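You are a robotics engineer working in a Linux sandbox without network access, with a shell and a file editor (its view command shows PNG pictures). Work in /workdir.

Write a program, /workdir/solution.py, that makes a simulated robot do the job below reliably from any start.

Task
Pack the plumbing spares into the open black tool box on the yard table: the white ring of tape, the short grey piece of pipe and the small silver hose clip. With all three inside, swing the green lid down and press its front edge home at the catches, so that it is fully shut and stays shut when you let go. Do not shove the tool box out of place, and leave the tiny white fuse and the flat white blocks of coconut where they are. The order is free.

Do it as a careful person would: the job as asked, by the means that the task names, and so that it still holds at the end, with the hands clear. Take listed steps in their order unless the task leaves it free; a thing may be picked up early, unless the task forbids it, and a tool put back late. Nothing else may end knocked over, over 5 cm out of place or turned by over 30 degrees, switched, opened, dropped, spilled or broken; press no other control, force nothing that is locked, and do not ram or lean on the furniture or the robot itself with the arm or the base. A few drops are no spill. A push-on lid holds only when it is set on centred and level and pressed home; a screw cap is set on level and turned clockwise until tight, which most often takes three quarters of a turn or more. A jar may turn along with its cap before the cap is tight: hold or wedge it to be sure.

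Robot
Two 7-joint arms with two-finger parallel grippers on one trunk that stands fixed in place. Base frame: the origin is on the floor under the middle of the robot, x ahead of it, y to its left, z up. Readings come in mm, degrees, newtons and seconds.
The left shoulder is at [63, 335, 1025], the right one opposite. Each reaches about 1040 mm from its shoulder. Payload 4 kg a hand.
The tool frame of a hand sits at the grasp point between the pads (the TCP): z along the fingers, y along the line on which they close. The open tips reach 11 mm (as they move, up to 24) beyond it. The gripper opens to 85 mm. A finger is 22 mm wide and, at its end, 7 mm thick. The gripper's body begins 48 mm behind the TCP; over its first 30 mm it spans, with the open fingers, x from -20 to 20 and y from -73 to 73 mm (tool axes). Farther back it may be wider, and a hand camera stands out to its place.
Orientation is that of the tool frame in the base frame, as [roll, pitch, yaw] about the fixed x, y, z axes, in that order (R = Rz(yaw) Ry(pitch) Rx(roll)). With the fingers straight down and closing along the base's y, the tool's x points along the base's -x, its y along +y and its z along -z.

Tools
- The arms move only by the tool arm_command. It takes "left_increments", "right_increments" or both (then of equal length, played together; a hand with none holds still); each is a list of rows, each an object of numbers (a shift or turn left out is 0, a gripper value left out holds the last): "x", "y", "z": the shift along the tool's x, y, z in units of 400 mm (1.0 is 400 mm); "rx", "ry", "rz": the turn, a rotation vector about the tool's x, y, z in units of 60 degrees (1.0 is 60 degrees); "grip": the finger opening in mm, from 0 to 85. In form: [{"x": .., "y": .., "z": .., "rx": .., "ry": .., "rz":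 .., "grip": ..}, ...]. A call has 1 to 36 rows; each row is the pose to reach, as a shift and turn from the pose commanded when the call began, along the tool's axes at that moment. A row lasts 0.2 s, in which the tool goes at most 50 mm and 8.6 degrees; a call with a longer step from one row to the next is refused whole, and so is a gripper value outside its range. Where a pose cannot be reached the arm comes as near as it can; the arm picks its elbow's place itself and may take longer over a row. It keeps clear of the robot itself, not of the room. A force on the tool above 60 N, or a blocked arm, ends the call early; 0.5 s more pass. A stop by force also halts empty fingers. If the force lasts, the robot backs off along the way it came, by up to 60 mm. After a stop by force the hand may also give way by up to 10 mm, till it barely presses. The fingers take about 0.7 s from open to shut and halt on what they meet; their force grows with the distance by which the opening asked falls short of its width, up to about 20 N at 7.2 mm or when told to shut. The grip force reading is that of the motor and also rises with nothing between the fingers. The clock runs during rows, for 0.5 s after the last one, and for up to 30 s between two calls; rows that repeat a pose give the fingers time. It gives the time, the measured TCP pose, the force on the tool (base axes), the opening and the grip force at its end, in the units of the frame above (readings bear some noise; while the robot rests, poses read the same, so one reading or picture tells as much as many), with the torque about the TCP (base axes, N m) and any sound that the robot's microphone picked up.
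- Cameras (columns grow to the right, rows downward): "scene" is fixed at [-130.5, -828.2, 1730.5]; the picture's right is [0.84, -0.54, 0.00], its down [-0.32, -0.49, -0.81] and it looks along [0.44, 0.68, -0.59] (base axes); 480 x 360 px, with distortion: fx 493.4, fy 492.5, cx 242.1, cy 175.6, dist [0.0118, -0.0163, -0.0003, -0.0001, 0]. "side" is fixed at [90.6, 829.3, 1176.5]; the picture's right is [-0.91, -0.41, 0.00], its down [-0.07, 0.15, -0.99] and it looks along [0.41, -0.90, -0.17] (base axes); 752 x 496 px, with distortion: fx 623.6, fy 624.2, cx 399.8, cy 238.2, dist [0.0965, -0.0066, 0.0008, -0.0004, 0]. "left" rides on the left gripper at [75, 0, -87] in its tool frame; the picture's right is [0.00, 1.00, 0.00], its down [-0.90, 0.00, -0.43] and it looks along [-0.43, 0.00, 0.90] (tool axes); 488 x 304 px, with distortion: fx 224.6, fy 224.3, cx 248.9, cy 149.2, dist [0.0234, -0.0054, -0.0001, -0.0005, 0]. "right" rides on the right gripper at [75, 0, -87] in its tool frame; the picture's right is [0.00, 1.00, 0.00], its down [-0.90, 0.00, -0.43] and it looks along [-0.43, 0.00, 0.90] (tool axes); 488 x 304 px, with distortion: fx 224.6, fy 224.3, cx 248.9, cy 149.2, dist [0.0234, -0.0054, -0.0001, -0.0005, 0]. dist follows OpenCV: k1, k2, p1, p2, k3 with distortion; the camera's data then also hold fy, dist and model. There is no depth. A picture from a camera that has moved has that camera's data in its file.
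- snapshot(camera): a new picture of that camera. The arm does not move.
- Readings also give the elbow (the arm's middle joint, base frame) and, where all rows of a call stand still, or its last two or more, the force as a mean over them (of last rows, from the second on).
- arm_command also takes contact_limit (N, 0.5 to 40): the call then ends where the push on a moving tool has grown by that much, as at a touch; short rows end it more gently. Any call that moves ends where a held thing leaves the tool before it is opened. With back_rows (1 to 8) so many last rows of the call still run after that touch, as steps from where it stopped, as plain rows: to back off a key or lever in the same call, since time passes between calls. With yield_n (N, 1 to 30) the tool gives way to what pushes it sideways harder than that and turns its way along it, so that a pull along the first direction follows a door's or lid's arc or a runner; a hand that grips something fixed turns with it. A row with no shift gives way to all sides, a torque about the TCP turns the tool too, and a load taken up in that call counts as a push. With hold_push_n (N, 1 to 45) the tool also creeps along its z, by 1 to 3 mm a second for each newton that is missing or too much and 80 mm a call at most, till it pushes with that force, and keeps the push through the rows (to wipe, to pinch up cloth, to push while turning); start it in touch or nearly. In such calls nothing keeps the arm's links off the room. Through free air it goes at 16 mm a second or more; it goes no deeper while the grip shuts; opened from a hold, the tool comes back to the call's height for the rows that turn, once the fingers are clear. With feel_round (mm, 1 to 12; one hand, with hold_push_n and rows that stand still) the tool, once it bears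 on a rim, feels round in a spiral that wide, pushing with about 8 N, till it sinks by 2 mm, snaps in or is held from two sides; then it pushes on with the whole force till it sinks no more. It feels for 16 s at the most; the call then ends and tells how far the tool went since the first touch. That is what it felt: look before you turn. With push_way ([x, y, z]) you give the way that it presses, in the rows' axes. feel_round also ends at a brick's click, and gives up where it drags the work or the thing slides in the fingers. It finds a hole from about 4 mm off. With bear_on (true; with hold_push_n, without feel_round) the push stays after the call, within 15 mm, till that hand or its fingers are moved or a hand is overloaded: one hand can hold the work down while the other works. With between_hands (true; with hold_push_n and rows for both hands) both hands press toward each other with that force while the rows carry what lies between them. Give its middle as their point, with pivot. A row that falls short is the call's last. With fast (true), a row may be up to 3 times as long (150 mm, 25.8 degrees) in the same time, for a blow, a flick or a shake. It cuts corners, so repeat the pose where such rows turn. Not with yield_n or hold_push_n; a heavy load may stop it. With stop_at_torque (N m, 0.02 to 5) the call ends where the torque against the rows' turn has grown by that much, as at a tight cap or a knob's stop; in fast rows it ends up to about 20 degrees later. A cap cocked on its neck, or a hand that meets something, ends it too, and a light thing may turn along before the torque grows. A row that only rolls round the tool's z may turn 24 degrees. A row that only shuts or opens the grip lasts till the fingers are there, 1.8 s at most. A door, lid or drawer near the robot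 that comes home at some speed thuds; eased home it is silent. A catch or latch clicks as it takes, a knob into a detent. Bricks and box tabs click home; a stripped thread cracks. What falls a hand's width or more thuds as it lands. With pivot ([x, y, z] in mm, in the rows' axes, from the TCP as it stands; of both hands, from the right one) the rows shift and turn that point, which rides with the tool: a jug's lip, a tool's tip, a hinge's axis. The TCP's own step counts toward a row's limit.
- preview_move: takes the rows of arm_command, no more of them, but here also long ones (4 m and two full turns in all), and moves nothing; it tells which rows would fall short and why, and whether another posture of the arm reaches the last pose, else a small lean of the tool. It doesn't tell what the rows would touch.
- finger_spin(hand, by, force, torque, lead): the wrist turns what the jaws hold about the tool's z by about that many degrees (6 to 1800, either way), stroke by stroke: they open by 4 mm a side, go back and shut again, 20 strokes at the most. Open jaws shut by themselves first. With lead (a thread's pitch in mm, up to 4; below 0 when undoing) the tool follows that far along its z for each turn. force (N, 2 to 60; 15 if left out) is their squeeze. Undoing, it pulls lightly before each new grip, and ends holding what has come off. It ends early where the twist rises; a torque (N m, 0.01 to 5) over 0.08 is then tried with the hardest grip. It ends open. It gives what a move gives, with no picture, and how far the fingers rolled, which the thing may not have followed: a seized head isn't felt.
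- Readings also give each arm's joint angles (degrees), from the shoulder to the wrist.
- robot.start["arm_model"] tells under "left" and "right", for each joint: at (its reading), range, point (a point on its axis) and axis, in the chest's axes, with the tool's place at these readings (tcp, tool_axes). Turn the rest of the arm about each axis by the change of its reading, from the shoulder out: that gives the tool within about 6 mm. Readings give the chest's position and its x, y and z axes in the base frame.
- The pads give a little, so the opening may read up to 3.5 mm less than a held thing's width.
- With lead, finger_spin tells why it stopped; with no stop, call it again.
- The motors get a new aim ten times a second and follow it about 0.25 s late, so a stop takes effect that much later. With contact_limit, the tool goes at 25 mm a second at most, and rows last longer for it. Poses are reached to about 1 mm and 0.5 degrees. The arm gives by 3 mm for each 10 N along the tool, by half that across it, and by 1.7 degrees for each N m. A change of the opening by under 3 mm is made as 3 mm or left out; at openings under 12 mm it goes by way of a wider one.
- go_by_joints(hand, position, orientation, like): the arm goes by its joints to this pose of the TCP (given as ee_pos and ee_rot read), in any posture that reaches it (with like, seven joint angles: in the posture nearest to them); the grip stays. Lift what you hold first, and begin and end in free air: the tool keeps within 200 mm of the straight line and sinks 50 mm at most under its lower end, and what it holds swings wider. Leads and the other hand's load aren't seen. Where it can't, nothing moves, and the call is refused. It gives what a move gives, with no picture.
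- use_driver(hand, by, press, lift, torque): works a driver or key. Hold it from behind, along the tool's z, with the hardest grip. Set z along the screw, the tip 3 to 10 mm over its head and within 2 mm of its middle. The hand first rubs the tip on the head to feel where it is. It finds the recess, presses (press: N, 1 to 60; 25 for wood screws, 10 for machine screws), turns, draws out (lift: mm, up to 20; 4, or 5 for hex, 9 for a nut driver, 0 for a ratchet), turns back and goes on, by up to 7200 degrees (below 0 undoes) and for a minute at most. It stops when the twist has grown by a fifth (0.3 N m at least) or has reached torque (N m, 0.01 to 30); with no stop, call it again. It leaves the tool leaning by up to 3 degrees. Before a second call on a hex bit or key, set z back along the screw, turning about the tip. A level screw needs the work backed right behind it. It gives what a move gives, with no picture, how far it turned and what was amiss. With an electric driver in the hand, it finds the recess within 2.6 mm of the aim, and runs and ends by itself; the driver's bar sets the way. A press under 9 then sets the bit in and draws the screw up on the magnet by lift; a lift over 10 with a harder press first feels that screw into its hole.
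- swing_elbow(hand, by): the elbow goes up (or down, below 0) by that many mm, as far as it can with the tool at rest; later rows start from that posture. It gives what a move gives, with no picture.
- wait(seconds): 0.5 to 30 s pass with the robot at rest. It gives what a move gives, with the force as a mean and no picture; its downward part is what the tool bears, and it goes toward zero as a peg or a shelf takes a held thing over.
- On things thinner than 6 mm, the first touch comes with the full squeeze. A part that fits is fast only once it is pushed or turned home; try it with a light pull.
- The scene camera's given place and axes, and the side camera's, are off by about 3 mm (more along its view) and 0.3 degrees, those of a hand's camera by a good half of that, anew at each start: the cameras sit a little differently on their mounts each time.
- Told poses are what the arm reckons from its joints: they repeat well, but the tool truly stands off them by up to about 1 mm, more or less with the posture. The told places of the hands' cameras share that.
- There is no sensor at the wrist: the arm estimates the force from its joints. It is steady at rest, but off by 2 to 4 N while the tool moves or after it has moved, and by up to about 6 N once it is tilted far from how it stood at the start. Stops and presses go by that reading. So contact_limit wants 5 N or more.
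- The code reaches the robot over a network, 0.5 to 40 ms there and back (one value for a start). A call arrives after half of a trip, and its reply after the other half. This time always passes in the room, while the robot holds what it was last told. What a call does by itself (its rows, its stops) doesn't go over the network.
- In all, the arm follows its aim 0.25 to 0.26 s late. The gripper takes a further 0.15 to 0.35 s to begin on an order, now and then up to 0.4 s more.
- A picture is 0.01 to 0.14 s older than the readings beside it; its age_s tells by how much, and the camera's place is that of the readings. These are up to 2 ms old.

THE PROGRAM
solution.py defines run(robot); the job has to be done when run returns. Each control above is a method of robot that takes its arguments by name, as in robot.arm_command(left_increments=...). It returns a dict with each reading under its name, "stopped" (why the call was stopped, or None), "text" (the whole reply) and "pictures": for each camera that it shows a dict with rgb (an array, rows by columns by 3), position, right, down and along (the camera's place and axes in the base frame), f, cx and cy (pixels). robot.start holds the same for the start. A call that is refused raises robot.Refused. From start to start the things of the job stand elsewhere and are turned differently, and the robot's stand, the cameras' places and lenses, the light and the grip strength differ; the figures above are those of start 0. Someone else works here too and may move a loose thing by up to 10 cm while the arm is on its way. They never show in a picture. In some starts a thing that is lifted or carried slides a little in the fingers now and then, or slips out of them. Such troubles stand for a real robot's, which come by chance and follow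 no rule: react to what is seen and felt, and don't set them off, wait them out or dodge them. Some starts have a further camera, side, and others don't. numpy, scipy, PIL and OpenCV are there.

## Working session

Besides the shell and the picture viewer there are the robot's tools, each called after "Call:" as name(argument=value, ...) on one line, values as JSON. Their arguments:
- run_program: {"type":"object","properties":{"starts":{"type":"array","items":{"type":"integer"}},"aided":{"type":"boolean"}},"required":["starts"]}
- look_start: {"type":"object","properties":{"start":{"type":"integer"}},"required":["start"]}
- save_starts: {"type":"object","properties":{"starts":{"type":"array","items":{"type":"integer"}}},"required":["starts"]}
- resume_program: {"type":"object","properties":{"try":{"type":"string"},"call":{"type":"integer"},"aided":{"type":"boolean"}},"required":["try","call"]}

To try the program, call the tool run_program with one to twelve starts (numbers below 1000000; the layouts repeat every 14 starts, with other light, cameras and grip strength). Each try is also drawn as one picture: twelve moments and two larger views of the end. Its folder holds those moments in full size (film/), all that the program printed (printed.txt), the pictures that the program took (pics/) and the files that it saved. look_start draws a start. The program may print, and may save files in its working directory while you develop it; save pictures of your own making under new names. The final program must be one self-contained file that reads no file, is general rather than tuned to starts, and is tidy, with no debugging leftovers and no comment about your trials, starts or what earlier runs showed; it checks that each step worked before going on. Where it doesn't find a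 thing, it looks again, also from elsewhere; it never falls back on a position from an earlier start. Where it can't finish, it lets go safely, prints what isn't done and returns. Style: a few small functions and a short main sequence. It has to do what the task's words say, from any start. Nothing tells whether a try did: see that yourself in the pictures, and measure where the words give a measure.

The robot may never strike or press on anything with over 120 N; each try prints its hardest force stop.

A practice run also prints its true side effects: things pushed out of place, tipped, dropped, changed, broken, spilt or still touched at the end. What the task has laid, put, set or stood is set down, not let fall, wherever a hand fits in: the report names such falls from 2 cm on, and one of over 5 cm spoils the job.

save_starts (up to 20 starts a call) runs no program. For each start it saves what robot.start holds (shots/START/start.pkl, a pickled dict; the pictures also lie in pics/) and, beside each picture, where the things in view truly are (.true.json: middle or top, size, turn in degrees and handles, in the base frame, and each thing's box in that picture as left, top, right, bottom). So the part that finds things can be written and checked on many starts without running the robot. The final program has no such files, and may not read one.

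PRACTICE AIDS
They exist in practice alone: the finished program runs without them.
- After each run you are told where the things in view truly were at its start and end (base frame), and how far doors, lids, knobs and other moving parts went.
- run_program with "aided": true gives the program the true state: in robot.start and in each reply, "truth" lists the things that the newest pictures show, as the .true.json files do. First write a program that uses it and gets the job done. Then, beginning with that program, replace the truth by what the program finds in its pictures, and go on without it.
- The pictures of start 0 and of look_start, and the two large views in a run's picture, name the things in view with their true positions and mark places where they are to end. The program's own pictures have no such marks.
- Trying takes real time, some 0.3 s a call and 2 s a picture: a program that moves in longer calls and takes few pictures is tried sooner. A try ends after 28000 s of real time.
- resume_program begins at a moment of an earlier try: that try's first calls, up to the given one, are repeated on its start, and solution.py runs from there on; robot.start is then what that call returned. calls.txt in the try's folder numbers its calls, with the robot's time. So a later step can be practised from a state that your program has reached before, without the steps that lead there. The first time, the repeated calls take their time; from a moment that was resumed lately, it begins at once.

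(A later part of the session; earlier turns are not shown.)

Call:
run_program(starts=[30,31,34,37,38,39], aided=true)

```text
start 30: the program ran to its end; ended at 344 s after 257 calls; force stops 0; side effects: pipe socket on the floor; hose clip was dropped, not set down; hose clip was let fall 16 cm into its place; picture: runs/010_start30/film.png
truly, at the start (base frame, mm): tape roll middle [352.0, -26.0, 726.0], turned -103.0 degrees; tool box middle [658.0, 102.0, 781.0], turned 92.0 degrees; pipe socket middle [487.0, -21.0, 735.0], turned -169.0 degrees; hose clip middle [477.0, 83.0, 724.0], turned 69.0 degrees; tool box lid middle [484.0, 96.0, 937.0], turned to 105.0 degrees (shut 0.0, open 105.0)
truly, at the end (base frame, mm): tape roll middle [646.0, 6.0, 730.0], turned -47.0 degrees; tool box middle [658.0, 102.0, 781.0], turned 92.0 degrees; pipe socket middle [732.0, -466.0, 13.0], turned -54.0 degrees; hose clip middle [743.0, -54.0, 728.0], turned -93.0 degrees; tool box lid middle [484.0, 96.0, 937.0], turned to 105.0 degrees (shut 0.0, open 105.0); grating roller middle [555.0, 500.0, 905.0], turned to 0.0 degrees (shut 0.0, open 360.0); coconut piece middle [430.0, 209.0, 728.0], turned -164.0 degrees
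truly, parts that move: tool box lid turns from 0 (shut) to 105 (open) degrees: 105 at the start, 105 to 105 on the way, 105 at the end; grating roller turns from 0 (shut) to 360 (open) degrees: 0 at the start, 0 to 0 on the way, 0 at the end
  [16] 26s go_by [429.1, -29.3, 842.5] F [-1.1, -1.4, -0.8] w 50.4 JOINT DEV 9 
  [28] 38s arm_c [351.6, -4.7, 875.9] F [-1.1, -0.7, -1.5] w 49.7  {'heard': 'thud'}
pipe  w 27.9 h 136 went [-3.6 20.6 13. ] tilt 90
  [57] 74s arm_c [352.2, 33.2, 943.5] F [0.9, -0.5, -1.8] w 50.8  {'heard': 'thud'}
  [58] 76s wait [352.2, 33.2, 943.5] F [1.0, -0.4, -1.9] w 50.8  {'heard': 'thud, thud'}
pipe  w 25.6 h 204 went [ 379.8 -499.2 -707. ] tilt 90
  [81] 110s arm_c [351.7, -10.3, 975.9] F [0.4, -0.5, -0.7] w 43.2  {'heard': 'thud'}
hose clip  w 28.3 h 236 went [  5.3 160.4   4. ] tilt 180
  [110] 145s arm_c [351.9, 18.0, 996.8] F [0.7, -1.1, -1.8] w 70.9  {'heard': 'thud'}
tape  w 48.0 h 257 went [-36.  -23.9   6. ] tilt 180
  [139] 177s arm_c [352.0, -14.9, 879.8] F [0.4, 0.3, -1.1] w 43.6  {'heard': 'thud'}
hose clip  w 21.6 h 140 went [28.7 -9.2  4. ] tilt 0
  [168] 208s arm_c [352.1, 3.5, 891.2] F [1.2, -0.3, -1.3] w 70.9  {'heard': 'thud'}
tape  w 48.0 h 152 went [23.  12.6  6. ] tilt 180
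  [211] 270s arm_c [645.4, 5.2, 922.9] F [1.0, -0.1, -0.5] w 70.5  {'heard': 'thud'}
tape box w 47.6 h 183 went [ 1.7 -0.2 10. ] tilt 180
  [245] 330s arm_c [669.1, -10.4, 926.7] F [1.4, -0.7, -1.7] w 43.6  {'heard': 'thud'}
hose clip box w 21.6 h 187 went [ 73.9 -43.5   8. ] tilt 180

start 31: the program ran to its end; ended at 420 s after 306 calls; force stops 0; side effects: hose clip was dropped, not set down; hose clip was let fall 10 cm into its place; picture: runs/010_start31/film.png
truly, at the start (base frame, mm): tape roll middle [504.0, -54.0, 726.0], turned -162.0 degrees; tool box middle [746.0, 71.0, 781.0], turned 83.0 degrees; pipe socket middle [448.0, 34.0, 735.0], turned 4.0 degrees; hose clip middle [560.0, 72.0, 724.0], turned 129.0 degrees; tool box lid middle [573.0, 91.0, 937.0], turned to 105.0 degrees (shut 0.0, open 105.0)
truly, at the end (base frame, mm): tape roll middle [715.0, -35.0, 730.0], turned 61.0 degrees; tool box middle [746.0, 71.0, 781.0], turned 83.0 degrees; pipe socket middle [723.0, -30.0, 749.0], turned 153.0 degrees; hose clip middle [449.0, 192.0, 733.0], turned 95.0 degrees; tool box lid middle [573.0, 91.0, 937.0], turned to 105.0 degrees (shut 0.0, open 105.0); coconut piece middle [477.0, 147.0, 728.0], turned -164.0 degrees; coconut piece middle [480.0, 216.0, 728.0], turned -173.0 degrees; coconut piece middle [400.0, 146.0, 728.0], turned 167.0 degrees; grating roller middle [605.0, 400.0, 905.0], turned to 0.0 degrees (shut 0.0, open 360.0)
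truly, parts that move: tool box lid turns from 0 (shut) to 105 (open) degrees: 105 at the start, 105 to 105 on the way, 105 at the end; grating roller turns from 0 (shut) to 360 (open) degrees: 0 at the start, 0 to 0 on the way, 0 at the end; grater switch turns from 0 (shut) to 50 (open) degrees: -0 at the start, -0 to -0 on the way, -0 at the end
  [28] 31s arm_c [440.5, 1.7, 975.5] F [1.0, -1.6, 2.1] w 49.5  {'heard': 'thud'}
pipe  w 27.5 h 235 went [159.5 -21.6  13. ] tilt 90
  [57] 73s arm_c [441.0, 9.7, 963.9] F [-0.1, -1.6, 2.7] w 50.5  {'heard': 'thud'}
pipe  w 37.5 h 224 went [ 66.4 110.3  13. ] tilt 90
  [86] 113s arm_c [441.0, 25.6, 874.0] F [-1.3, -1.0, 1.8] w 42.8  {'heard': 'thud'}
hose clip  w 21.5 h 134 went [ 30.  -14.6   4. ] tilt 0
  [115] 146s arm_c [441.1, 38.3, 889.0] F [-0.9, -0.5, 2.5] w 70.8  {'heard': 'thud'}
tape  w 44.5 h 149 went [0.9 0.7 6. ] tilt 0
hose clip  w 28.8 h 145 went [  7.7 158.7  13. ] tilt 123
  [173] 214s arm_c [441.4, -16.4, 982.6] F [-1.6, -0.2, 1.9] w 50.0  {'heard': 'thud'}
pipe  w 39.2 h 243 went [157.2 -57.9  13. ] tilt 90
  [202] 252s arm_c [440.7, 5.4, 944.4] F [0.3, -0.3, 2.4] w 70.0  {'heard': 'thud'}
tape  w 48.0 h 204 went [-0.8 10.5  6. ] tilt 0
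  [233] 300s arm_c [734.7, -28.1, 925.3] F [1.6, 1.0, 1.7] w 50.5  {'heard': 'thud'}
pipe box w 38.0 h 184 went [ 49.  133.2  17. ] tilt 90
TROUBLE hose clip the hand does not fit or reach there [[-203.8   84.9 -124. ]]
  [264] 354s arm_c [713.4, -39.4, 926.1] F [0.3, -0.2, 1.9] w 70.5  {'heard': 'thud'}
tape box w 46.5 h 186 went [ 1.6  4.3 10. ] tilt 0
  [294] 404s arm_c [720.0, -39.4, 926.2] F [1.3, 1.0, 2.7] w 50.0  {'heard': 'thud'}
pipe box w 25.5 h 186 went [ 3.1  9.3 29. ] tilt 90
TROUBLE hose clip the hand does not fit or reach there [[-203.8   84.9 -124. ]]

start 34: the program ran to its end; ended at 325 s after 269 calls; force stops 0; side effects: hose clip on the floor; picture: runs/010_start34/film.png
truly, at the start (base frame, mm): tape roll middle [387.0, 59.0, 726.0], turned -70.0 degrees; tool box middle [645.0, 132.0, 781.0], turned -93.0 degrees; pipe socket middle [363.0, 141.0, 735.0], turned 86.0 degrees; hose clip middle [455.0, 90.0, 724.0], turned -151.0 degrees; tool box lid middle [819.0, 121.0, 937.0], turned to 105.0 degrees (shut 0.0, open 105.0)
truly, at the end (base frame, mm): tape roll middle [650.0, 13.0, 730.0], turned 58.0 degrees; tool box middle [645.0, 132.0, 781.0], turned -93.0 degrees; pipe socket middle [694.0, -24.0, 737.0], turned 158.0 degrees; hose clip middle [417.0, -204.0, 4.0], turned 49.0 degrees; tool box lid middle [819.0, 121.0, 937.0], turned to 105.0 degrees (shut 0.0, open 105.0); coconut piece middle [480.0, 210.0, 728.0], turned -164.0 degrees; coconut piece middle [480.0, 280.0, 728.0], turned -173.0 degrees; coconut piece middle [400.0, 210.0, 728.0], turned 167.0 degrees; grating roller middle [605.0, 500.0, 905.0], turned to 0.0 degrees (shut 0.0, open 360.0)
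truly, parts that move: tool box lid turns from 0 (shut) to 105 (open) degrees: 105 at the start, 105 to 105 on the way, 105 at the end; grating roller turns from 0 (shut) to 360 (open) degrees: 0 at the start, 0 to 0 on the way, 0 at the end
  [28] 31s arm_c [425.2, 17.5, 879.1] F [0.5, -0.7, 1.9] w 50.3  {'heard': 'thud'}
pipe  w 27.8 h 139 went [ 80.  145.4  13. ] tilt 90
  [57] 65s arm_c [425.1, 38.7, 934.4] F [1.6, 2.0, 1.9] w 50.3  {'heard': 'thud'}
pipe  w 30.0 h 194 went [ 2.9 34.3 13. ] tilt 90
  [86] 105s arm_c [425.3, 12.9, 902.1] F [0.9, 1.2, 2.2] w 43.7  {'heard': 'thud'}
  [87] 108s wait [425.3, 12.9, 902.1] F [0.9, 1.1, 2.2] w 43.7  {'heard': 'thud'}
hose clip  w 21.5 h 162 went [  -8.2 -217.  -716. ] tilt 180
tape  w 47.7 h 159 went [ 74.6 -69.1   6. ] tilt 180
  [139] 169s arm_c [425.4, 28.6, 914.9] F [0.0, -0.8, 1.9] w 50.3  {'heard': 'thud'}
pipe  w 30.0 h 175 went [22.7 17.5 13. ] tilt 90
  [168] 211s arm_c [425.3, 3.6, 939.5] F [1.4, -1.4, 0.5] w 70.3  {'heard': 'thud'}
tape  w 44.4 h 200 went [-78.4  95.5   6. ] tilt 0
  [198] 248s arm_c [647.0, 18.9, 924.9] F [0.5, -0.1, 2.4] w 50.0  {'heard': 'thud'}
pipe box w 39.2 h 184 went [65.1 10.9 17. ] tilt 90
  [227] 282s arm_c [644.9, 16.1, 923.3] F [1.7, -1.2, 2.1] w 70.7  {'heard': 'thud'}
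tape box w 47.7 h 183 went [ 5.2 -3.  10. ] tilt 0
pipe box w 30.0 h 187 went [  47.5 -102.6   17. ] tilt 90

start 37: the program ran to its end; ended at 406 s after 308 calls; force stops 0; side effects: tape roll on the floor; hose clip was dropped, not set down; hose clip was let fall 17 cm into its place; picture: runs/010_start37/film.png
truly, at the start (base frame, mm): tape roll middle [338.0, -59.0, 726.0], turned -151.0 degrees; tool box middle [757.0, 178.0, 781.0], turned 80.0 degrees; pipe socket middle [333.0, 21.0, 735.0], turned 111.0 degrees; hose clip middle [335.0, 99.0, 724.0], turned -21.0 degrees; tool box lid middle [586.0, 209.0, 937.0], turned to 105.0 degrees (shut 0.0, open 105.0)
truly, at the end (base frame, mm): tape roll middle [471.0, -75.0, 6.0], turned -97.0 degrees; tool box middle [757.0, 178.0, 781.0], turned 80.0 degrees; pipe socket middle [662.0, 100.0, 737.0], turned -16.0 degrees; hose clip middle [734.0, 51.0, 728.0], turned 75.0 degrees; tool box lid middle [586.0, 209.0, 937.0], turned to 105.0 degrees (shut 0.0, open 105.0); coconut piece middle [511.0, 180.0, 728.0], turned -164.0 degrees; coconut piece middle [511.0, 250.0, 728.0], turned -173.0 degrees; coconut piece middle [431.0, 180.0, 728.0], turned 167.0 degrees; coconut piece middle [431.0, 250.0, 728.0], turned -167.0 degrees
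truly, parts that move: tool box lid turns from 0 (shut) to 105 (open) degrees: 105 at the start, 105 to 105 on the way, 105 at the end
  [28] 35s arm_c [452.8, -0.2, 990.3] F [-0.3, -1.3, 0.0] w 50.0  {'heard': 'thud'}
pipe  w 27.2 h 251 went [-49.9  70.6  13. ] tilt 90
  [57] 68s arm_c [453.3, -16.6, 867.2] F [0.4, -0.9, 0.5] w 50.4  {'heard': 'thud'}
pipe  w 30.0 h 128 went [ 27.9 -28.3  13. ] tilt 90
  [95] 113s arm_c [453.3, 3.9, 972.3] F [-0.4, -0.5, -3.1] w 70.0  {'heard': 'thud'}
tape  w 46.0 h 232 went [61.7  4.1  6. ] tilt 180
  [124] 147s arm_c [452.8, 1.4, 913.5] F [-0.1, -0.4, -2.2] w 42.8  {'heard': 'thud'}
hose clip  w 21.6 h 175 went [ 4.  -9.3  4. ] tilt 0
  [153] 181s arm_c [453.3, 39.6, 898.4] F [0.8, -1.4, -1.4] w 50.4  {'heard': 'thud'}
pipe  w 30.0 h 158 went [-53.2  27.5  13. ] tilt 90
  [182] 214s arm_c [453.0, -19.5, 875.4] F [0.2, -0.5, -0.6] w 70.0  {'heard': 'thud'}
  [183] 217s wait [453.0, -19.5, 875.5] F [0.3, -0.5, -0.6] w 70.0  {'heard': 'thud, thud'}
tape  w 48.0 h 136 went [  18.   -55.6 -714. ] tilt 0
  [206] 247s arm_c [711.7, 46.1, 926.1] F [-0.4, 1.7, 0.4] w 50.4  {'heard': 'thud'}
pipe box w 39.6 h 186 went [ 15.5 163.8  17. ] tilt 90
  [236] 292s arm_c [710.5, 54.7, 925.8] F [0.1, -1.2, -0.9] w 42.8  {'heard': 'thud'}
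hose clip box w 21.6 h 186 went [33.5 41.2  8. ] tilt 180
  [266] 342s arm_c [729.8, 79.6, 924.3] F [1.7, -2.7, -2.9] w 50.0  {'heard': 'thud'}
pipe box w 26.0 h 184 went [-67.7  20.4  17. ] tilt 90
  [296] 390s arm_c [728.0, 57.6, 926.2] F [0.7, -1.1, -1.2] w 42.8  {'heard': 'thud'}
hose clip box w 21.6 h 186 went [ 5.8 -6.1  8. ] tilt 0

start 38: the program ran to its end; ended at 338 s after 286 calls; force stops 0; side effects: hose clip was dropped, not set down; hose clip was let fall 16 cm into its place; picture: runs/010_start38/film.png
truly, at the start (base frame, mm): tape roll middle [559.0, 46.0, 726.0], turned -23.0 degrees; tool box middle [720.0, 202.0, 781.0], turned -90.0 degrees; pipe socket middle [499.0, 13.0, 735.0], turned 84.0 degrees; hose clip middle [495.0, -39.0, 724.0], turned -17.0 degrees; tool box lid middle [895.0, 202.0, 937.0], turned to 105.0 degrees (shut 0.0, open 105.0); coconut piece middle [450.0, 252.0, 728.0], turned 167.0 degrees
truly, at the end (base frame, mm): tape roll middle [702.0, 86.0, 730.0], turned 79.0 degrees; tool box middle [720.0, 202.0, 781.0], turned -90.0 degrees; pipe socket middle [696.0, 31.0, 737.0], turned -129.0 degrees; hose clip middle [639.0, 191.0, 728.0], turned -46.0 degrees; tool box lid middle [895.0, 202.0, 937.0], turned to 105.0 degrees (shut 0.0, open 105.0); coconut piece middle [530.0, 252.0, 728.0], turned -164.0 degrees; coconut piece middle [530.0, 322.0, 728.0], turned -173.0 degrees; coconut piece middle [450.0, 252.0, 728.0], turned 167.0 degrees; coconut piece middle [450.0, 322.0, 728.0], turned -167.0 degrees; grating roller middle [655.0, 500.0, 905.0], turned to 0.0 degrees (shut 0.0, open 360.0)
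truly, parts that move: tool box lid turns from 0 (shut) to 105 (open) degrees: 105 at the start, 105 to 105 on the way, 105 at the end; grating roller turns from 0 (shut) to 360 (open) degrees: 0 at the start, 0 to 0 on the way, 0 at the end
  [28] 33s arm_c [499.6, -1.9, 865.4] F [1.5, -1.2, -2.4] w 50.1  {'heard': 'thud'}
pipe  w 26.7 h 125 went [-32.5 171.   13. ] tilt 90
  [54] 63s go_by [487.7, 107.1, 853.5] F [2.1, 0.1, -3.1] w 0.0 JOINT DEV 10 {'stopped': 'stopped (right hand): the held thing left the tool; the commanded pose is now the measured one', 'stopped (right hand)': 'the held thing left the tool; the commanded pose is now the measu
TROUBLE pipe the arm was stopped on its way: stopped (right hand): the held thing left the tool; the commanded pose is now the measured one [[ 359.   33. -124.]]
  [71] 83s arm_c [499.7, 14.5, 903.6] F [-0.4, -0.3, -1.3] w 42.9  {'heard': 'thud'}
hose clip  w 21.6 h 164 went [11.3  5.5  4. ] tilt 0
  [100] 114s arm_c [499.4, -11.9, 974.1] F [0.6, 0.0, -2.4] w 69.9  {'heard': 'thud'}
tape  w 46.8 h 234 went [ 22.6 -35.    6. ] tilt 0
  [129] 148s arm_c [500.3, 31.6, 975.4] F [0.9, 1.5, -2.1] w 42.9  {'heard': 'thud'}
hose clip  w 21.6 h 236 went [-20.3  11.4   4. ] tilt 180
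  [158] 180s arm_c [500.4, 25.3, 971.7] F [-0.7, 0.1, -2.9] w 50.1  {'heard': 'thud'}
pipe  w 38.7 h 232 went [45.6 68.8 13. ] tilt 90
  [187] 214s arm_c [499.9, 14.2, 888.9] F [-0.9, -1.3, -1.3] w 70.8  {'heard': 'thud'}
tape  w 46.5 h 149 went [17.9  1.8  6. ] tilt 0
  [216] 247s arm_c [675.2, 80.4, 928.0] F [-0.5, -0.3, -0.3] w 50.1  {'heard': 'thud'}
pipe box w 25.5 h 189 went [ 21.8 -48.3  17. ] tilt 90
  [245] 285s arm_c [690.5, 59.3, 926.3] F [0.7, -0.9, -2.2] w 42.9  {'heard': 'thud'}
hose clip box w 21.6 h 187 went [-51.7 131.4   8. ] tilt 0
  [274] 325s arm_c [702.5, 74.3, 928.4] F [-0.3, -0.6, -2.3] w 69.9  {'heard': 'thud'}
tape box w 48.0 h 188 went [-0.6 11.9 10. ] tilt 0
TROUBLE pipe the hand does not fit or reach there [[ 130.  171. -120.]]
TROUBLE hose clip the hand does not fit or reach there [[ 187.   11. -120.]]

start 39: the program ran to its end; ended at 334 s after 285 calls; force stops 0; side effects: none; picture: runs/010_start39/film.png
truly, at the start (base frame, mm): tape roll middle [438.0, -82.0, 726.0], turned 175.0 degrees; tool box middle [637.0, 64.0, 781.0], turned -103.0 degrees; pipe socket middle [374.0, -36.0, 735.0], turned 102.0 degrees; hose clip middle [383.0, 16.0, 724.0], turned -137.0 degrees; tool box lid middle [807.0, 25.0, 937.0], turned to 105.0 degrees (shut 0.0, open 105.0)
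truly, at the end (base frame, mm): tape roll middle [406.0, 19.0, 726.0], turned 3.0 degrees; tool box middle [637.0, 64.0, 781.0], turned -103.0 degrees; pipe socket middle [697.0, 110.0, 739.0], turned 152.0 degrees; hose clip middle [170.0, -12.0, 60.0], turned -103.0 degrees; tool box lid middle [807.0, 25.0, 937.0], turned to 105.0 degrees (shut 0.0, open 105.0); coconut piece middle [419.0, 130.0, 728.0], turned -164.0 degrees; coconut piece middle [419.0, 200.0, 728.0], turned -173.0 degrees; coconut piece middle [339.0, 130.0, 728.0], turned 167.0 degrees; coconut bowl middle [588.0, 450.0, 768.0], turned 180.0 degrees; coconut piece middle [339.0, 200.0, 728.0], turned -167.0 degrees
truly, parts that move: tool box lid turns from 0 (shut) to 105 (open) degrees: 105 at the start, 105 to 105 on the way, 105 at the end
  [32] 34s arm_c [444.5, 19.8, 840.4] F [-0.3, -1.0, 0.0] w 0.0  {'stopped': 'stopped in row 7 (right hand): the held thing left the tool; the commanded pose is now the measured one'}
pipe  w 0.0 h 213 went [26.5 33.3 15. ] tilt 0
  [66] 71s arm_c [419.1, -2.7, 973.4] F [-2.6, -1.5, 0.4] w 43.7  {'heard': 'thud'}
hose clip  w 21.4 h 233 went [  8.  -11.1   4. ] tilt 180
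  [95] 102s arm_c [419.0, 24.3, 976.5] F [-1.4, 0.2, 0.6] w 70.6  {'heard': 'thud'}
tape  w 47.6 h 236 went [ 75.  -30.4   6. ] tilt 0
  [124] 134s arm_c [419.3, -9.8, 987.7] F [-0.9, 0.5, 1.2] w 43.7  {'heard': 'thud'}
  [125] 137s wait [419.3, -9.8, 987.7] F [-1.0, 0.5, 1.2] w 43.7  {'heard': 'thud'}
hose clip  w 21.1 h 248 went [-249.3   -2.  -660. ] tilt 90
  [148] 160s arm_c [419.0, 30.2, 868.2] F [-0.6, -1.0, 0.4] w 49.9  {'heard': 'thud'}
pipe  w 26.5 h 128 went [-37.1  36.8  13. ] tilt 90
tape  w 48.0 h 153 went [-24.3  24.7   6. ] tilt 0
  [214] 253s arm_c [606.9, -55.2, 925.3] F [0.1, -0.7, -0.1] w 49.5  {'heard': 'thud'}
pipe box w 37.8 h 185 went [38. 78. 17.] tilt 90
  [238] 282s arm_c [397.0, 21.0, 837.1] F [0.4, 0.0, -1.0] w 29.2  {'stopped': 'stopped in row 7 (right hand): the held thing left the tool; the commanded pose is now the measured one'}
tape box w 29.2 h 182 went [-216.7    2.8    6. ] tilt 0
  [273] 323s arm_c [633.2, 54.6, 925.3] F [-1.5, -0.8, 0.7] w 50.3  {'heard': 'thud'}
pipe box w 38.6 h 185 went [64.8 55.4 19. ] tilt 0
```

```bash
cd /workdir; ls; ls dev src runs; wc -l src/*.py; cat src/1_geometry.py src/2_models.py
```

```text
dev
pics
runs
shots
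solution.py
src
start0
view
dev:
__pycache__
aided1.py
aided2.py
build.sh
cal_box.py
cam.py
crops.py
data.py
drop1.py
held.py
kin0.py
lib0.py
main.py
mont.py
ov.py
ov2.py
plat.py
rec.py
room.py
summ.py
t_box.py
t_box2.py
t_box3.py
t_plan.py
t_sp.py
t_sp2.py
wall.py

runs:
002_start0
003_start0
004_start0
004_start12
005_start12
006_start1
006_start12
006_start4
006_start8
007_start2
007_start3
007_start5
007_start6
007_start7
007_start8
008_start10
008_start11
008_start13
008_start14
008_start15
008_start16
008_start18
008_start22
008_start26
008_start9
010_start30
010_start31
010_start34
010_start37
010_start38
010_start39

src:
1_geometry.py
2_models.py
3_planning.py
4_vision.py
5_driver.py
   80 src/1_geometry.py
  124 src/2_models.py
  180 src/3_planning.py
  192 src/4_vision.py
   76 src/5_driver.py
  652 total
"""Pack the tape, the pipe and the hose clip into the tool box, then shut its lid.

The right arm does the work. The box is found by fitting its shape to the pictures, the
spares by matching their outlines on the table. Every move is planned against a model of
the arm and of what was seen. Units: mm, degrees, newtons; poses are 4 x 4 matrices.
"""
from collections import namedtuple

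import cv2
import numpy as np
from scipy.spatial.transform import Rotation

X, Y, Z = np.eye(3)
RNG = np.random.default_rng(0)


class Trouble(Exception):
    """A step did not work."""


# ---------------------------------------------------------------- geometry

def vector(*parts):
    return np.stack(np.broadcast_arrays(*parts), -1).astype(float)


def unit(v):
    return v / np.linalg.norm(v, axis=-1, keepdims=True)


def pose(axes, place):
    axes, place = np.asarray(axes), np.asarray(place)
    out = np.zeros(np.broadcast_shapes(axes.shape[:-2], place.shape[:-1]) + (4, 4))
    out[..., :3, :3], out[..., :3, 3], out[..., 3, 3] = axes, place, 1
    return out


def shift(x, y, z):
    return pose(np.eye(3), vector(x, y, z))


def turn(axis, degrees):
    angle = np.radians(degrees)[..., None, None]
    cross = np.cross(np.eye(3), axis)
    return pose(np.eye(3) + np.sin(angle) * cross + (1 - np.cos(angle)) * (cross @ cross), np.zeros(3))


def carried(frame, points):
    """Points given in a frame, in the axes that the frame itself is given in."""
    return points @ np.swapaxes(frame[..., :3, :3], -1, -2) + frame[..., None, :3, 3]


def block(frame, low, high):
    low, high = np.array(low, float), np.array(high, float)
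    return np.linalg.inv(frame @ shift(*(low + high) / 2)).astype(np.float32), np.float32((high - low) / 2)


def distance(blocks, points):
    """Signed distance from each point to the nearest block."""
    flat = np.float32(points.reshape(-1, 3).T)
    nearest = np.full(flat.shape[1], 1e4, np.float32)
    for inverse, half in blocks:
        out = np.abs(inverse[:3, :3] @ flat + inverse[:3, 3:]) - half[:, None]
        inside = np.minimum(out.max(0), 0)
        nearest = np.minimum(nearest, np.sqrt((np.maximum(out, 0) ** 2).sum(0)) + inside)
    return nearest.reshape(points.shape[:-1])


def evolve(cost, samples, spread, rounds, size=160, keep=12):
    """Improve the best samples by random changes. The cost may correct its samples in place."""
    costs = cost(samples)
    for step in range(rounds):
        best = np.argsort(costs)[:keep]
        young = samples[RNG.choice(best, size)]
        young += RNG.normal(size=young.shape) * spread * RNG.random((size, 1)) * (1 - step / rounds / 1.5)
        costs = np.r_[costs[best], cost(young)]
        samples = np.r_[samples[best], young]
    return samples[np.argmin(costs)], costs.min()


# ---------------------------------------------------------------- the box and the arm

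Kind = namedtuple("Kind", "name radius bore height")
TAPE = Kind("tape", 24, 12, 12)
PIPE = Kind("pipe", 14, 10.5, 30)
CLIP = Kind("hose clip", 10.5, 9.5, 9)

# The box's frame lies in the middle of its hinge: x toward the catches, z up.
BOX_HEIGHT, BOX_FRONT, BOX_END, BOX_FLOOR = 124, 206, 200, -120
LID_DEPTH, LID_OPEN, CATCH = 55, 105, 112
BOX_PARTS = [((1, -200, -124), (14, 200, -1)), ((198, -200, -124), (211, 200, -1)),
             ((6, -200, -124), (206, -190, -1)), ((6, 190, -124), (206, 200, -1)),
             ((6, -200, -124), (206, 200, BOX_FLOOR))]
LID_PARTS = [((4, -201, 47), (208, 201, 56)), ((4, -201, 0), (12, 201, 56)), ((200, -201, 0), (208, 201, 56)),
             ((4, -201, 0), (208, -193, 56)), ((4, 193, 0), (208, 201, 56)),
             ((96, -82, 56), (116, 82, 86)), ((206, -135, -14), (216, 135, 26))]
ROBOT_PARTS = [((-80, -460, 0), (170, 460, 745)), ((10, -380, 0), (110, -280, 1070)),
               ((-80, -40, 0), (30, 40, 2000)), ((-200, -150, 1560), (200, 150, 2000)),
               ((-200, 330, 0), (1200, 900, 2000))]


def lid_frame(box, angle):
    return box @ turn(Y, -np.asarray(angle, float))


def box_blocks(box, lid_angle):
    lid = [] if lid_angle is None else [block(lid_frame(box, lid_angle), *part) for part in LID_PARTS]
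    return [block(box, *part) for part in BOX_PARTS] + lid


def table_height(box):
    return box[2, 3] - BOX_HEIGHT


def room_blocks(box):
    """The robot's own body, the table, all that is left of the box, and the wall.

    The wall is taken to begin right behind the farthest point of the open box."""
    rim = carried(box, vector([0, 0, 212, 212], [-200, 200] * 2, 0))
    lid = carried(lid_frame(box, LID_OPEN), vector(208, [-200, 200], LID_DEPTH + 3))
    wall = max(rim[:, 0].max() + 12, lid[:, 0].max())
    left = carried(box, vector(106, [-200, 200], 0))[:, 1].max() + 40
    parts = ROBOT_PARTS + [((200, -300, 0), (1200, 900, table_height(box))),
                           ((wall, -2000, 0), (2000, 2000, 3000)), ((440, max(left, 280), 0), (1200, 900, 1050))]
    return [block(np.eye(4), *part) for part in parts]


def tip_reach(opening):
    """How far the fingertips stand beyond the TCP."""
    return 11 + 57 * (np.sqrt(1 - (0.643 - (85 - opening) / 114) ** 2) - 0.766)


def hand_spheres(opening):
    """Rows of x, y, z (tool axes), radius and the gap that each sphere should keep."""
    half, tip = opening / 2, tip_reach(opening)
    side = [(x, half + 3.5, tip - back, 3.5, 5) for x in (-7.5, 7.5) for back in (3.5, 14, 25)]
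    side += [(x, half + 10, tip - 42, 11, 7) for x in (-6, 6)]
    side += [(0, 22 + 0.35 * opening, -46, 17, 9), (0, 44 + 0.14 * opening, -66, 19, 10),
             (0, 20, -72, 22, 10), (0, 28, -92, 24, 12), (62, 26, -155, 22, 14)]
    middle = [(0, 0, -112, 40, 14), (0, 0, -150, 41, 14), (0, 0, -185, 40, 16), (0, 0, -220, 39, 18),
              (0, 0, -260, 40, 18), (-42, 0, -105, 20, 12), (80, 0, -97, 19, 12), (62, 0, -155, 22, 14)]
    return np.r_[side, np.multiply(side, (1, -1, 1, 1, 1)), middle]


class Arm:
    """Kinematics of one arm, for many postures at once."""

    # Spheres round the links: two joints, how far between them, offset along the second's axis, radius.
    LINKS = np.array([(1, 3, 0.4, 0, 50), (1, 3, 0.6, 0, 50), (1, 3, 0.8, 0, 52), (1, 3, 1, 25, 52),
                      (1, 3, 1, -25, 52), (3, 5, 0.2, 0, 50), (3, 5, 0.35, 0, 46), (3, 5, 0.5, 0, 42),
                      (3, 5, 0.65, 0, 40), (3, 5, 0.82, 0, 42), (3, 5, 1, 18, 42), (3, 5, 1, -18, 42)])

    def __init__(self, start, side):
        model = start["arm_model"][side]
        chest = pose(np.transpose(start["chest axes"]), start["chest position"])
        self.zero = np.array(model["at"])
        self.low, self.high = np.transpose(model["range"])
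        self.high[1] = min(self.high[1], 100)  # keeps the elbow up, over the furniture
        self.points = carried(chest, np.array(model["point"]))
        self.axes = unit(np.array(model["axis"]) @ chest[:3, :3].T)
        self.tool = chest @ pose(np.transpose(model["tool_axes"]), model["tcp"])

    def forward(self, joints):
        """The tool's pose, and a point on and the direction of each joint's axis."""
        frame, points, axes = np.eye(4), [], []
        for i, (point, axis) in enumerate(zip(self.points, self.axes)):
            link = turn(axis, joints[..., i] - self.zero[i])
            link[..., :3, 3] = point - link[..., :3, :3] @ point
            frame = frame @ link
            points.append(frame[..., :3, :3] @ point + frame[..., :3, 3])
            axes.append(frame[..., :3, :3] @ axis)
        return frame @ self.tool, np.stack(points, -2), np.stack(axes, -2)

    def solve(self, joints, goal, steps):
        """Move toward the goal by the least joint motion, as the robot does."""
        for _ in range(steps):
            tool, points, axes = self.forward(joints)
            twist = np.cross(tool[..., :3, :3], goal[..., :3, :3], axis=-2).sum(-1) / 2
            error = np.concatenate([(goal - tool)[..., :3, 3] / 400, twist], -1)
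            jac = np.concatenate([np.cross(axes, (tool[..., None, :3, 3] - points) / 400), axes], -1)
            gram = np.swapaxes(jac, -1, -2) @ jac + 1e-4 * np.eye(6)
            step = np.degrees(jac @ np.linalg.solve(gram, error[..., None]))[..., 0]
            step /= np.maximum(1, np.abs(step).max(-1, keepdims=True) / 30)
            joints = np.clip(joints + step, self.low, self.high)
        return joints

    def follow(self, joints, poses, steps):
        """The postures along rows of poses, beginning near the given ones."""
        track = [self.solve(joints, poses[:, 0], steps)]
        for i in range(1, poses.shape[1]):
            track.append(self.solve(track[-1], poses[:, i], 2))
        return np.stack(track, 1)

    def gaps(self, joints, blocks, hand):
        """The tool's poses, and the gap round each sphere as a share of the gap it should keep."""
        tool, points, axes = self.forward(joints)
        first, second = self.LINKS[:, :2].T.astype(int)
        along, aside = self.LINKS[:, 2:3], self.LINKS[:, 3:4]
        links = points[..., first, :] * (1 - along) + points[..., second, :] * along + axes[..., second, :] * aside
        centres = np.concatenate([carried(tool, hand[:, :3]), links], -2)
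        radii, wanted = np.r_[hand[:, 3], self.LINKS[:, 4]], np.r_[hand[:, 4], np.full(len(along), 22)]
        return tool, (distance(blocks, centres) - radii) / wanted
```

```bash
cd /workdir; cat src/3_planning.py src/5_driver.py
```

```text
# ---------------------------------------------------------------- planning

Stroke = namedtuple("Stroke", "poses joints cost")
SEED_JOINTS = np.array([(-50, 0, -110, 30, -150, -100, -160), (90, 70, 110, 120, 150, 100, 160)])
FINGERS_DOWN = turn(Y, 180.0)
CAMERA = vector(75, 0, -87)  # in the tool's axes
TIP_GAP = 1.0  # between the fingertips and the table, in a grasp
FORK = 76  # the opening with which the fingers straddle the lid
SWING_ANGLES = np.r_[[LID_OPEN] * 3, np.linspace(LID_OPEN, 3, 18), 3, 3]


def crowding(gaps):
    """A cost that rises as the gaps close, and steeply once they are gone."""
    per_pose = (np.maximum(1 - gaps, 0) ** 2 + 20 * np.maximum(-gaps, 0)).sum(-1)
    return per_pose.max(-1) + per_pose.mean(-1)


def plan_stroke(arm, now, shape, bounds, blocks, hand, entry=-1):
    """Choose a row of tool poses, and postures for it, that are in reach and clear of the blocks.

    shape(*values) gives the poses and a cost of its own for values within the bounds.
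    The row is entered at the pose `entry`; postures near `now` are preferred there."""
    low, high = np.transpose(bounds).astype(float)
    count = len(low)

    def judge(samples, steps, part=slice(None)):
        samples[:, :count] = np.clip(samples[:, :count], low, high)
        poses, liking = shape(*samples[:, :count].T[..., None])
        poses = poses[:, part]
        joints = arm.follow(samples[:, count:], poses, steps)
        samples[:, count:] = joints[:, 0]
        tool, gaps = arm.gaps(joints, blocks, hand)
        miss = np.abs((tool - poses)[..., :3, :] * (100, 100, 100, 1)).max((1, 2, 3))
        slack = np.minimum(joints - arm.low, arm.high - joints).min(1)
        jerk = np.abs(np.diff(joints, axis=1, prepend=joints[:, :1])).max((1, 2))
        cost = (crowding(gaps) + np.ravel(liking) + np.maximum(miss - 1, 0) + (np.maximum(jerk - 14, 0) / 6) ** 2
                + (np.maximum(1 - slack / 14, 0) ** 2).sum(-1) * 4 + np.abs(joints[:, entry] - now).sum(-1) / 500)
        return cost, poses, joints, (gaps.min((1, 2)) > -0.1) & (miss < 3) & (slack.min(-1) > 2)

    best = Stroke(None, None, np.inf)
    for attempt in range(10):
        samples = np.c_[RNG.uniform(low, high, (1500, count)), RNG.uniform(*SEED_JOINTS, (1500, 7))]
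        samples[::4, count:] = now
        samples = samples[np.argsort(judge(samples, 16, slice(1))[0])[:300]]
        spread = np.r_[(high - low) / 8, np.full(7, 10)]
        sample, _ = evolve(lambda s: judge(s, 5)[0], samples, spread, 10 + 2 * attempt)
        cost, poses, joints, works = judge(sample[None], 3)
        if works[0] and cost[0] < best.cost:
            best = Stroke(poses[0], joints[0], cost[0])
        if best.cost < 1.2 + 0.5 * attempt:
            break
    if best.poses is None:
        raise Trouble("the hand does not fit or reach there")
    return best


def plan_transit(arm, start, goal, blocks, hand, risk):
    """Postures to pass on the way between two postures; risk(places) weighs where the tool goes."""
    blend = np.linspace(0, 1, 9)[1:, None]

    def judge(samples):
        vias = samples.reshape(len(samples), -1, 7)
        vias[:] = np.clip(vias, arm.low + 5, arm.high - 5)
        nodes = np.concatenate([np.tile(start, (len(vias), 1, 1)), vias, np.tile(goal, (len(vias), 1, 1))], 1)
        legs = np.diff(nodes, axis=1)
        tool, gaps = arm.gaps((nodes[:, :-1, None] + legs[:, :, None] * blend).reshape(len(vias), -1, 7), blocks, hand)
        places = tool[..., :3, 3]
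        strides = np.linalg.norm(np.diff(places, axis=1), axis=-1)
        length = np.linalg.norm(legs, axis=-1).sum(-1) / 200 + strides.sum(-1) / 1000
        return crowding(gaps) + length + risk(places) + np.maximum(strides.max(-1) - 40, 0) / 10, nodes, gaps

    line = np.linspace(start, goal, 5)[1:-1]
    for effort in (1, 2, 4):
        size = 250 * effort
        bends = RNG.normal(size=(size, 1, 7)) * [[0.8], [1], [0.8]] + RNG.normal(size=(size, 3, 7)) * 0.4
        samples = (line + bends * np.linspace(0, 35, size)[:, None, None]).reshape(size, -1)
        best, _ = evolve(lambda s: judge(s)[0], samples, 9, 12 * effort, size=100)
        _, nodes, gaps = judge(best[None])
        if gaps.min() > 0.25:
            return nodes[0, 1:]
    raise Trouble("there is no clear way there")


def leaning(heading, tilt):
    """Fingers down and closing level, then leant so that they point toward the heading."""
    return turn(Z, heading) @ turn(Y, -tilt) @ FINGERS_DOWN


def lifted(frames, rise, lean, heading):
    """The frames raised by `rise`, along a line that leans back from the heading."""
    back = rise * np.tan(np.radians(lean))
    return shift(-back * np.cos(np.radians(heading)), -back * np.sin(np.radians(heading)), rise) @ frames


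def on_tips(frames, opening, spot):
    """The frames placed with the fingertips' low edge over the spot, and down at its height."""
    edge = np.clip(18 * frames[..., 2, 0], -7.5, 7.5)
    rise = np.abs(frames[..., 2, 0]) * (11 - np.abs(edge)) + np.abs(frames[..., 2, 1]) * (opening / 2 + 7)
    return shift(spot[..., 0], spot[..., 1], spot[..., 2] + rise) @ frames @ shift(edge, 0, -tip_reach(opening))


def look_shape(target, reach, blocks):
    """One pose from which the hand's camera looks down on the target, well clear of the fingers."""
    sight = unit(vector(-0.22, 0, 1))

    def shape(heading, tilt, spin, away):
        poses = shift(*target) @ leaning(heading, tilt) @ turn(Z, spin) @ pose(np.eye(3), -CAMERA - away[..., None] * sight)
        ray = poses[..., :3, :3] @ sight
        line = target - ray * away[..., None] * np.linspace(0.15, 0.95, 17)[:, None]
        hidden = np.maximum(1 - distance(blocks, line) / 18, 0).sum(-1, keepdims=True)
        return poses, hidden * 3 + (1 + ray[..., 2]) * 12 + ((away - reach) / 40) ** 2 + ((spin - heading) / 25) ** 2
    return shape, [(-90, 90), (-10, 55), (-120, 120), (reach - 60, reach + 150)]


def grasp_shape(spot, width, bearing):
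    """From a grasp at the spot up to a hover over it; if the thing has a bearing, the pads lie along it."""
    def shape(heading, tilt, lean):
        grasp = on_tips(leaning(heading, tilt), width, spot + TIP_GAP * Z)
        poses = lifted(grasp, np.array([0, 12, 25, 45, 70, 95]), tilt + lean, heading)
        askew = 0 * heading if bearing is None else np.radians(heading - bearing)
        return poses, (tilt / 14) ** 2 + (lean / 30) ** 2 + 12 * np.sin(2 * askew) ** 2 + np.sin(askew) ** 2
    return shape, [(-180, 180), (-50, 50), (-15, 15)]


def set_down_shape(box, kind, taken, grasp):
    """From the box's floor up to a hover over its rim, with the spare about as upright as in the grasp."""
    def shape(across, along, heading, tilt, spin, lean):
        axes = leaning(heading, tilt) @ turn(Z, spin)
        spot = carried(box, vector(across, along, BOX_FLOOR + TIP_GAP))
        poses = lifted(on_tips(axes, 2 * kind.radius, spot), np.linspace(0, 175, 8), tilt + lean, heading)
        tipped = np.degrees(np.arccos(np.clip(axes[..., 2, :3] @ grasp[2, :3], -1, 1)))
        near = sum(np.maximum(60 - np.linalg.norm((spot - other)[..., :2], axis=-1), 0) for other in taken)
        return poses, (tipped / 28) ** 2 + (lean / 30) ** 2 + (near / 12) ** 2
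    return shape, [(45, 165), (-160, 160), (-120, 120), (0, 50), (-200, 200), (-30, 10)]


def swing_shape(box):
    """The open fingers straddle the lid's right end, ride down with it and draw out from under its rim."""
    side = -np.sign(box[1, 1])
    lid = lid_frame(box, SWING_ANGLES)
    done = 1 - SWING_ANGLES / LID_OPEN
    coming, leaving = np.zeros((2, len(lid)))
    coming[:3], leaving[-2:] = (80, 50, 25), (25, 60)
    body = hand_spheres(FORK)[hand_spheres(FORK)[:, 2] < -60]
    tips = vector([-11, 11] * 2, np.repeat([-1, 1], 2) * (FORK / 2 + 7), tip_reach(FORK))

    def shape(hold_open, hold_shut, yaw_open, yaw_shut, pitch_open, pitch_shut, flip):
        yaw, pitch = yaw_open + (yaw_shut - yaw_open) * done, pitch_open + (pitch_shut - pitch_open) * done
        forward = np.linalg.inv(lid[:, :3, :3]) @ box[:3, :3] @ (turn(Z, -yaw) @ turn(X, side * pitch))[..., :3, 1:2]
        forward = -side * forward[..., 0]
        across = unit(Z - forward * forward[..., 2:])
        closing = across * np.sign(flip + 1e-9)[..., None]
        axes = np.stack([np.cross(closing, forward), closing, forward], -1)
        sine, cosine = forward[..., 2], across[..., 2]
        bite = (15 - 11 * np.abs(axes[..., 1, 0])) / np.maximum(-side * forward[..., 1], 0.3)
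        ahead = bite + LID_DEPTH / 2 * np.abs(sine) - tip_reach(FORK) - coming
        outer = 5 / cosine + LID_DEPTH / 2 * cosine + (bite + LID_DEPTH * np.abs(sine)) * np.maximum(-sine, 0) / cosine
        hold = hold_open + (hold_shut - hold_open) * np.clip((90 - SWING_ANGLES) / 40, 0, 1)
        middle = vector(hold, side * (BOX_END + leaving), LID_DEPTH / 2)
        local = pose(axes, middle + forward * ahead[..., None] + across * (outer - FORK / 2)[..., None])
        under_rim = box[2, 3] + 1.5 - carried(lid @ local, tips)[..., 2].min(-1)
        play = (FORK - outer - LID_DEPTH / 2 * cosine).min(-1)
        gaps = distance([block(np.eye(4), (0, -201, -10), (216, 201, 60))], carried(local, body[:, :3])) - body[:, 3]
        cost = (crowding(gaps / body[:, 4]) + np.maximum(7 - play, 0) ** 2 / 4
                + (np.maximum(np.abs(sine) - 0.35, 0).max(-1) / 0.06) ** 2)
        return (shift(0, 0, np.maximum(under_rim, 0)) @ lid @ local,
                cost[:, None] + (178 - hold_shut) / 15 + (yaw_shut / 35) ** 2 + (178 - hold_open) / 150)
    return shape, [(85, 178), (130, 178), (-25, 40), (-10, 55), (-15, 30), (10, 22), (-1, 1)]


def press_shape(box, along):
    """From the shut fingers' tips on the lid's front edge up to a hover over it."""
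    spot = carried(box, vector(BOX_FRONT - 16, [along], LID_DEPTH + 4))[0]

    def shape(heading, tilt, spin):
        axes = leaning(heading, tilt) @ turn(Z, spin)
        return lifted(on_tips(axes, 0, spot), np.array([0, 20, 45, 70]), 0, heading), (tilt / 35) ** 2
    return shape, [(-60, 120), (0, 65), (-200, 200)]


# ---------------------------------------------------------------- moving

class Driver:
    """Moves the right arm and keeps its newest readings."""

    def __init__(self, robot):
        self.robot, self.reply, self.sounds = robot, robot.start, ""
        self.arm = Arm(robot.start, "right")

    def call(self, name, **arguments):
        self.reply = getattr(self.robot, name)(**arguments)
        self.sounds += str(self.reply.get("heard", ""))
        return self.reply["stopped"]

    def picture(self, camera="right"):
        return self.robot.snapshot(camera=camera)["pictures"][camera]

    @property
    def tool(self):
        axes = Rotation.from_euler("xyz", self.reply["right_ee_rot"], degrees=True).as_matrix()
        return pose(axes, self.reply["right_ee_pos"])

    @property
    def joints(self):
        return np.array(self.reply["right_joint angles"], float)

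    @property
    def width(self):
        return self.reply["right_gripper_width"]

    def grip(self, opening):
        self.call("arm_command", right_increments=[{"grip": float(opening)}])

    def glide(self, poses, stride=25, **options):
        """Move in straight lines through the poses. Returns why it stopped early, if it did."""
        rows, last = [], self.tool
        for goal in poses:
            twist = Rotation.from_matrix(last[:3, :3].T @ goal[:3, :3]).as_rotvec()
            count = int(max(np.linalg.norm((goal - last)[:3, 3]) / stride, np.degrees(np.linalg.norm(twist)) / 6)) + 1
            for share in np.arange(1, count + 1) / count:
                axes = last[:3, :3] @ Rotation.from_rotvec(twist * share).as_matrix()
                rows.append(pose(axes, (last + (goal - last) * share)[:3, 3]))
            last = goal
        for first in range(0, len(rows), 36):
            steps = np.linalg.inv(self.tool) @ rows[first:first + 36]
            values = np.c_[steps[:, :3, 3] / 400, Rotation.from_matrix(steps[:, :3, :3]).as_rotvec(degrees=True) / 60]
            increments = [dict(zip(("x", "y", "z", "rx", "ry", "rz"), row)) for row in values.tolist()]
            stopped = self.call("arm_command", right_increments=increments, **options)
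            if stopped:
                return stopped
        return None

    def go_to_posture(self, joints):
        tool = self.arm.forward(joints)[0]
        angles = Rotation.from_matrix(tool[:3, :3]).as_euler("xyz", degrees=True)
        try:
            return self.call("go_by_joints", hand="right", position=tool[:3, 3].tolist(),
                             orientation=angles.tolist(), like=joints.tolist())
        except self.robot.Refused:
            return self.glide(self.arm.forward(np.linspace(self.joints, joints, 7)[1:])[0], stride=40)

    def travel(self, goal, blocks, hand, risk=lambda places: 0):
        """Go to a posture by a planned way round the blocks."""
        for node in plan_transit(self.arm, self.joints, goal, blocks, hand, risk):
            start = self.joints
            count = int(np.abs(node - start).max() / 45) + 1
            for share in np.arange(1, count + 1) / count:
                stopped = self.go_to_posture(start + (node - start) * share)
                if stopped:
                    raise Trouble(f"the arm was stopped on its way: {stopped}")

    def park_left_arm(self):
        self.call("go_by_joints", hand="left", position=[330, 480, 1230], orientation=[180, 0, 180],
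                  like=self.reply["left_joint angles"])
```

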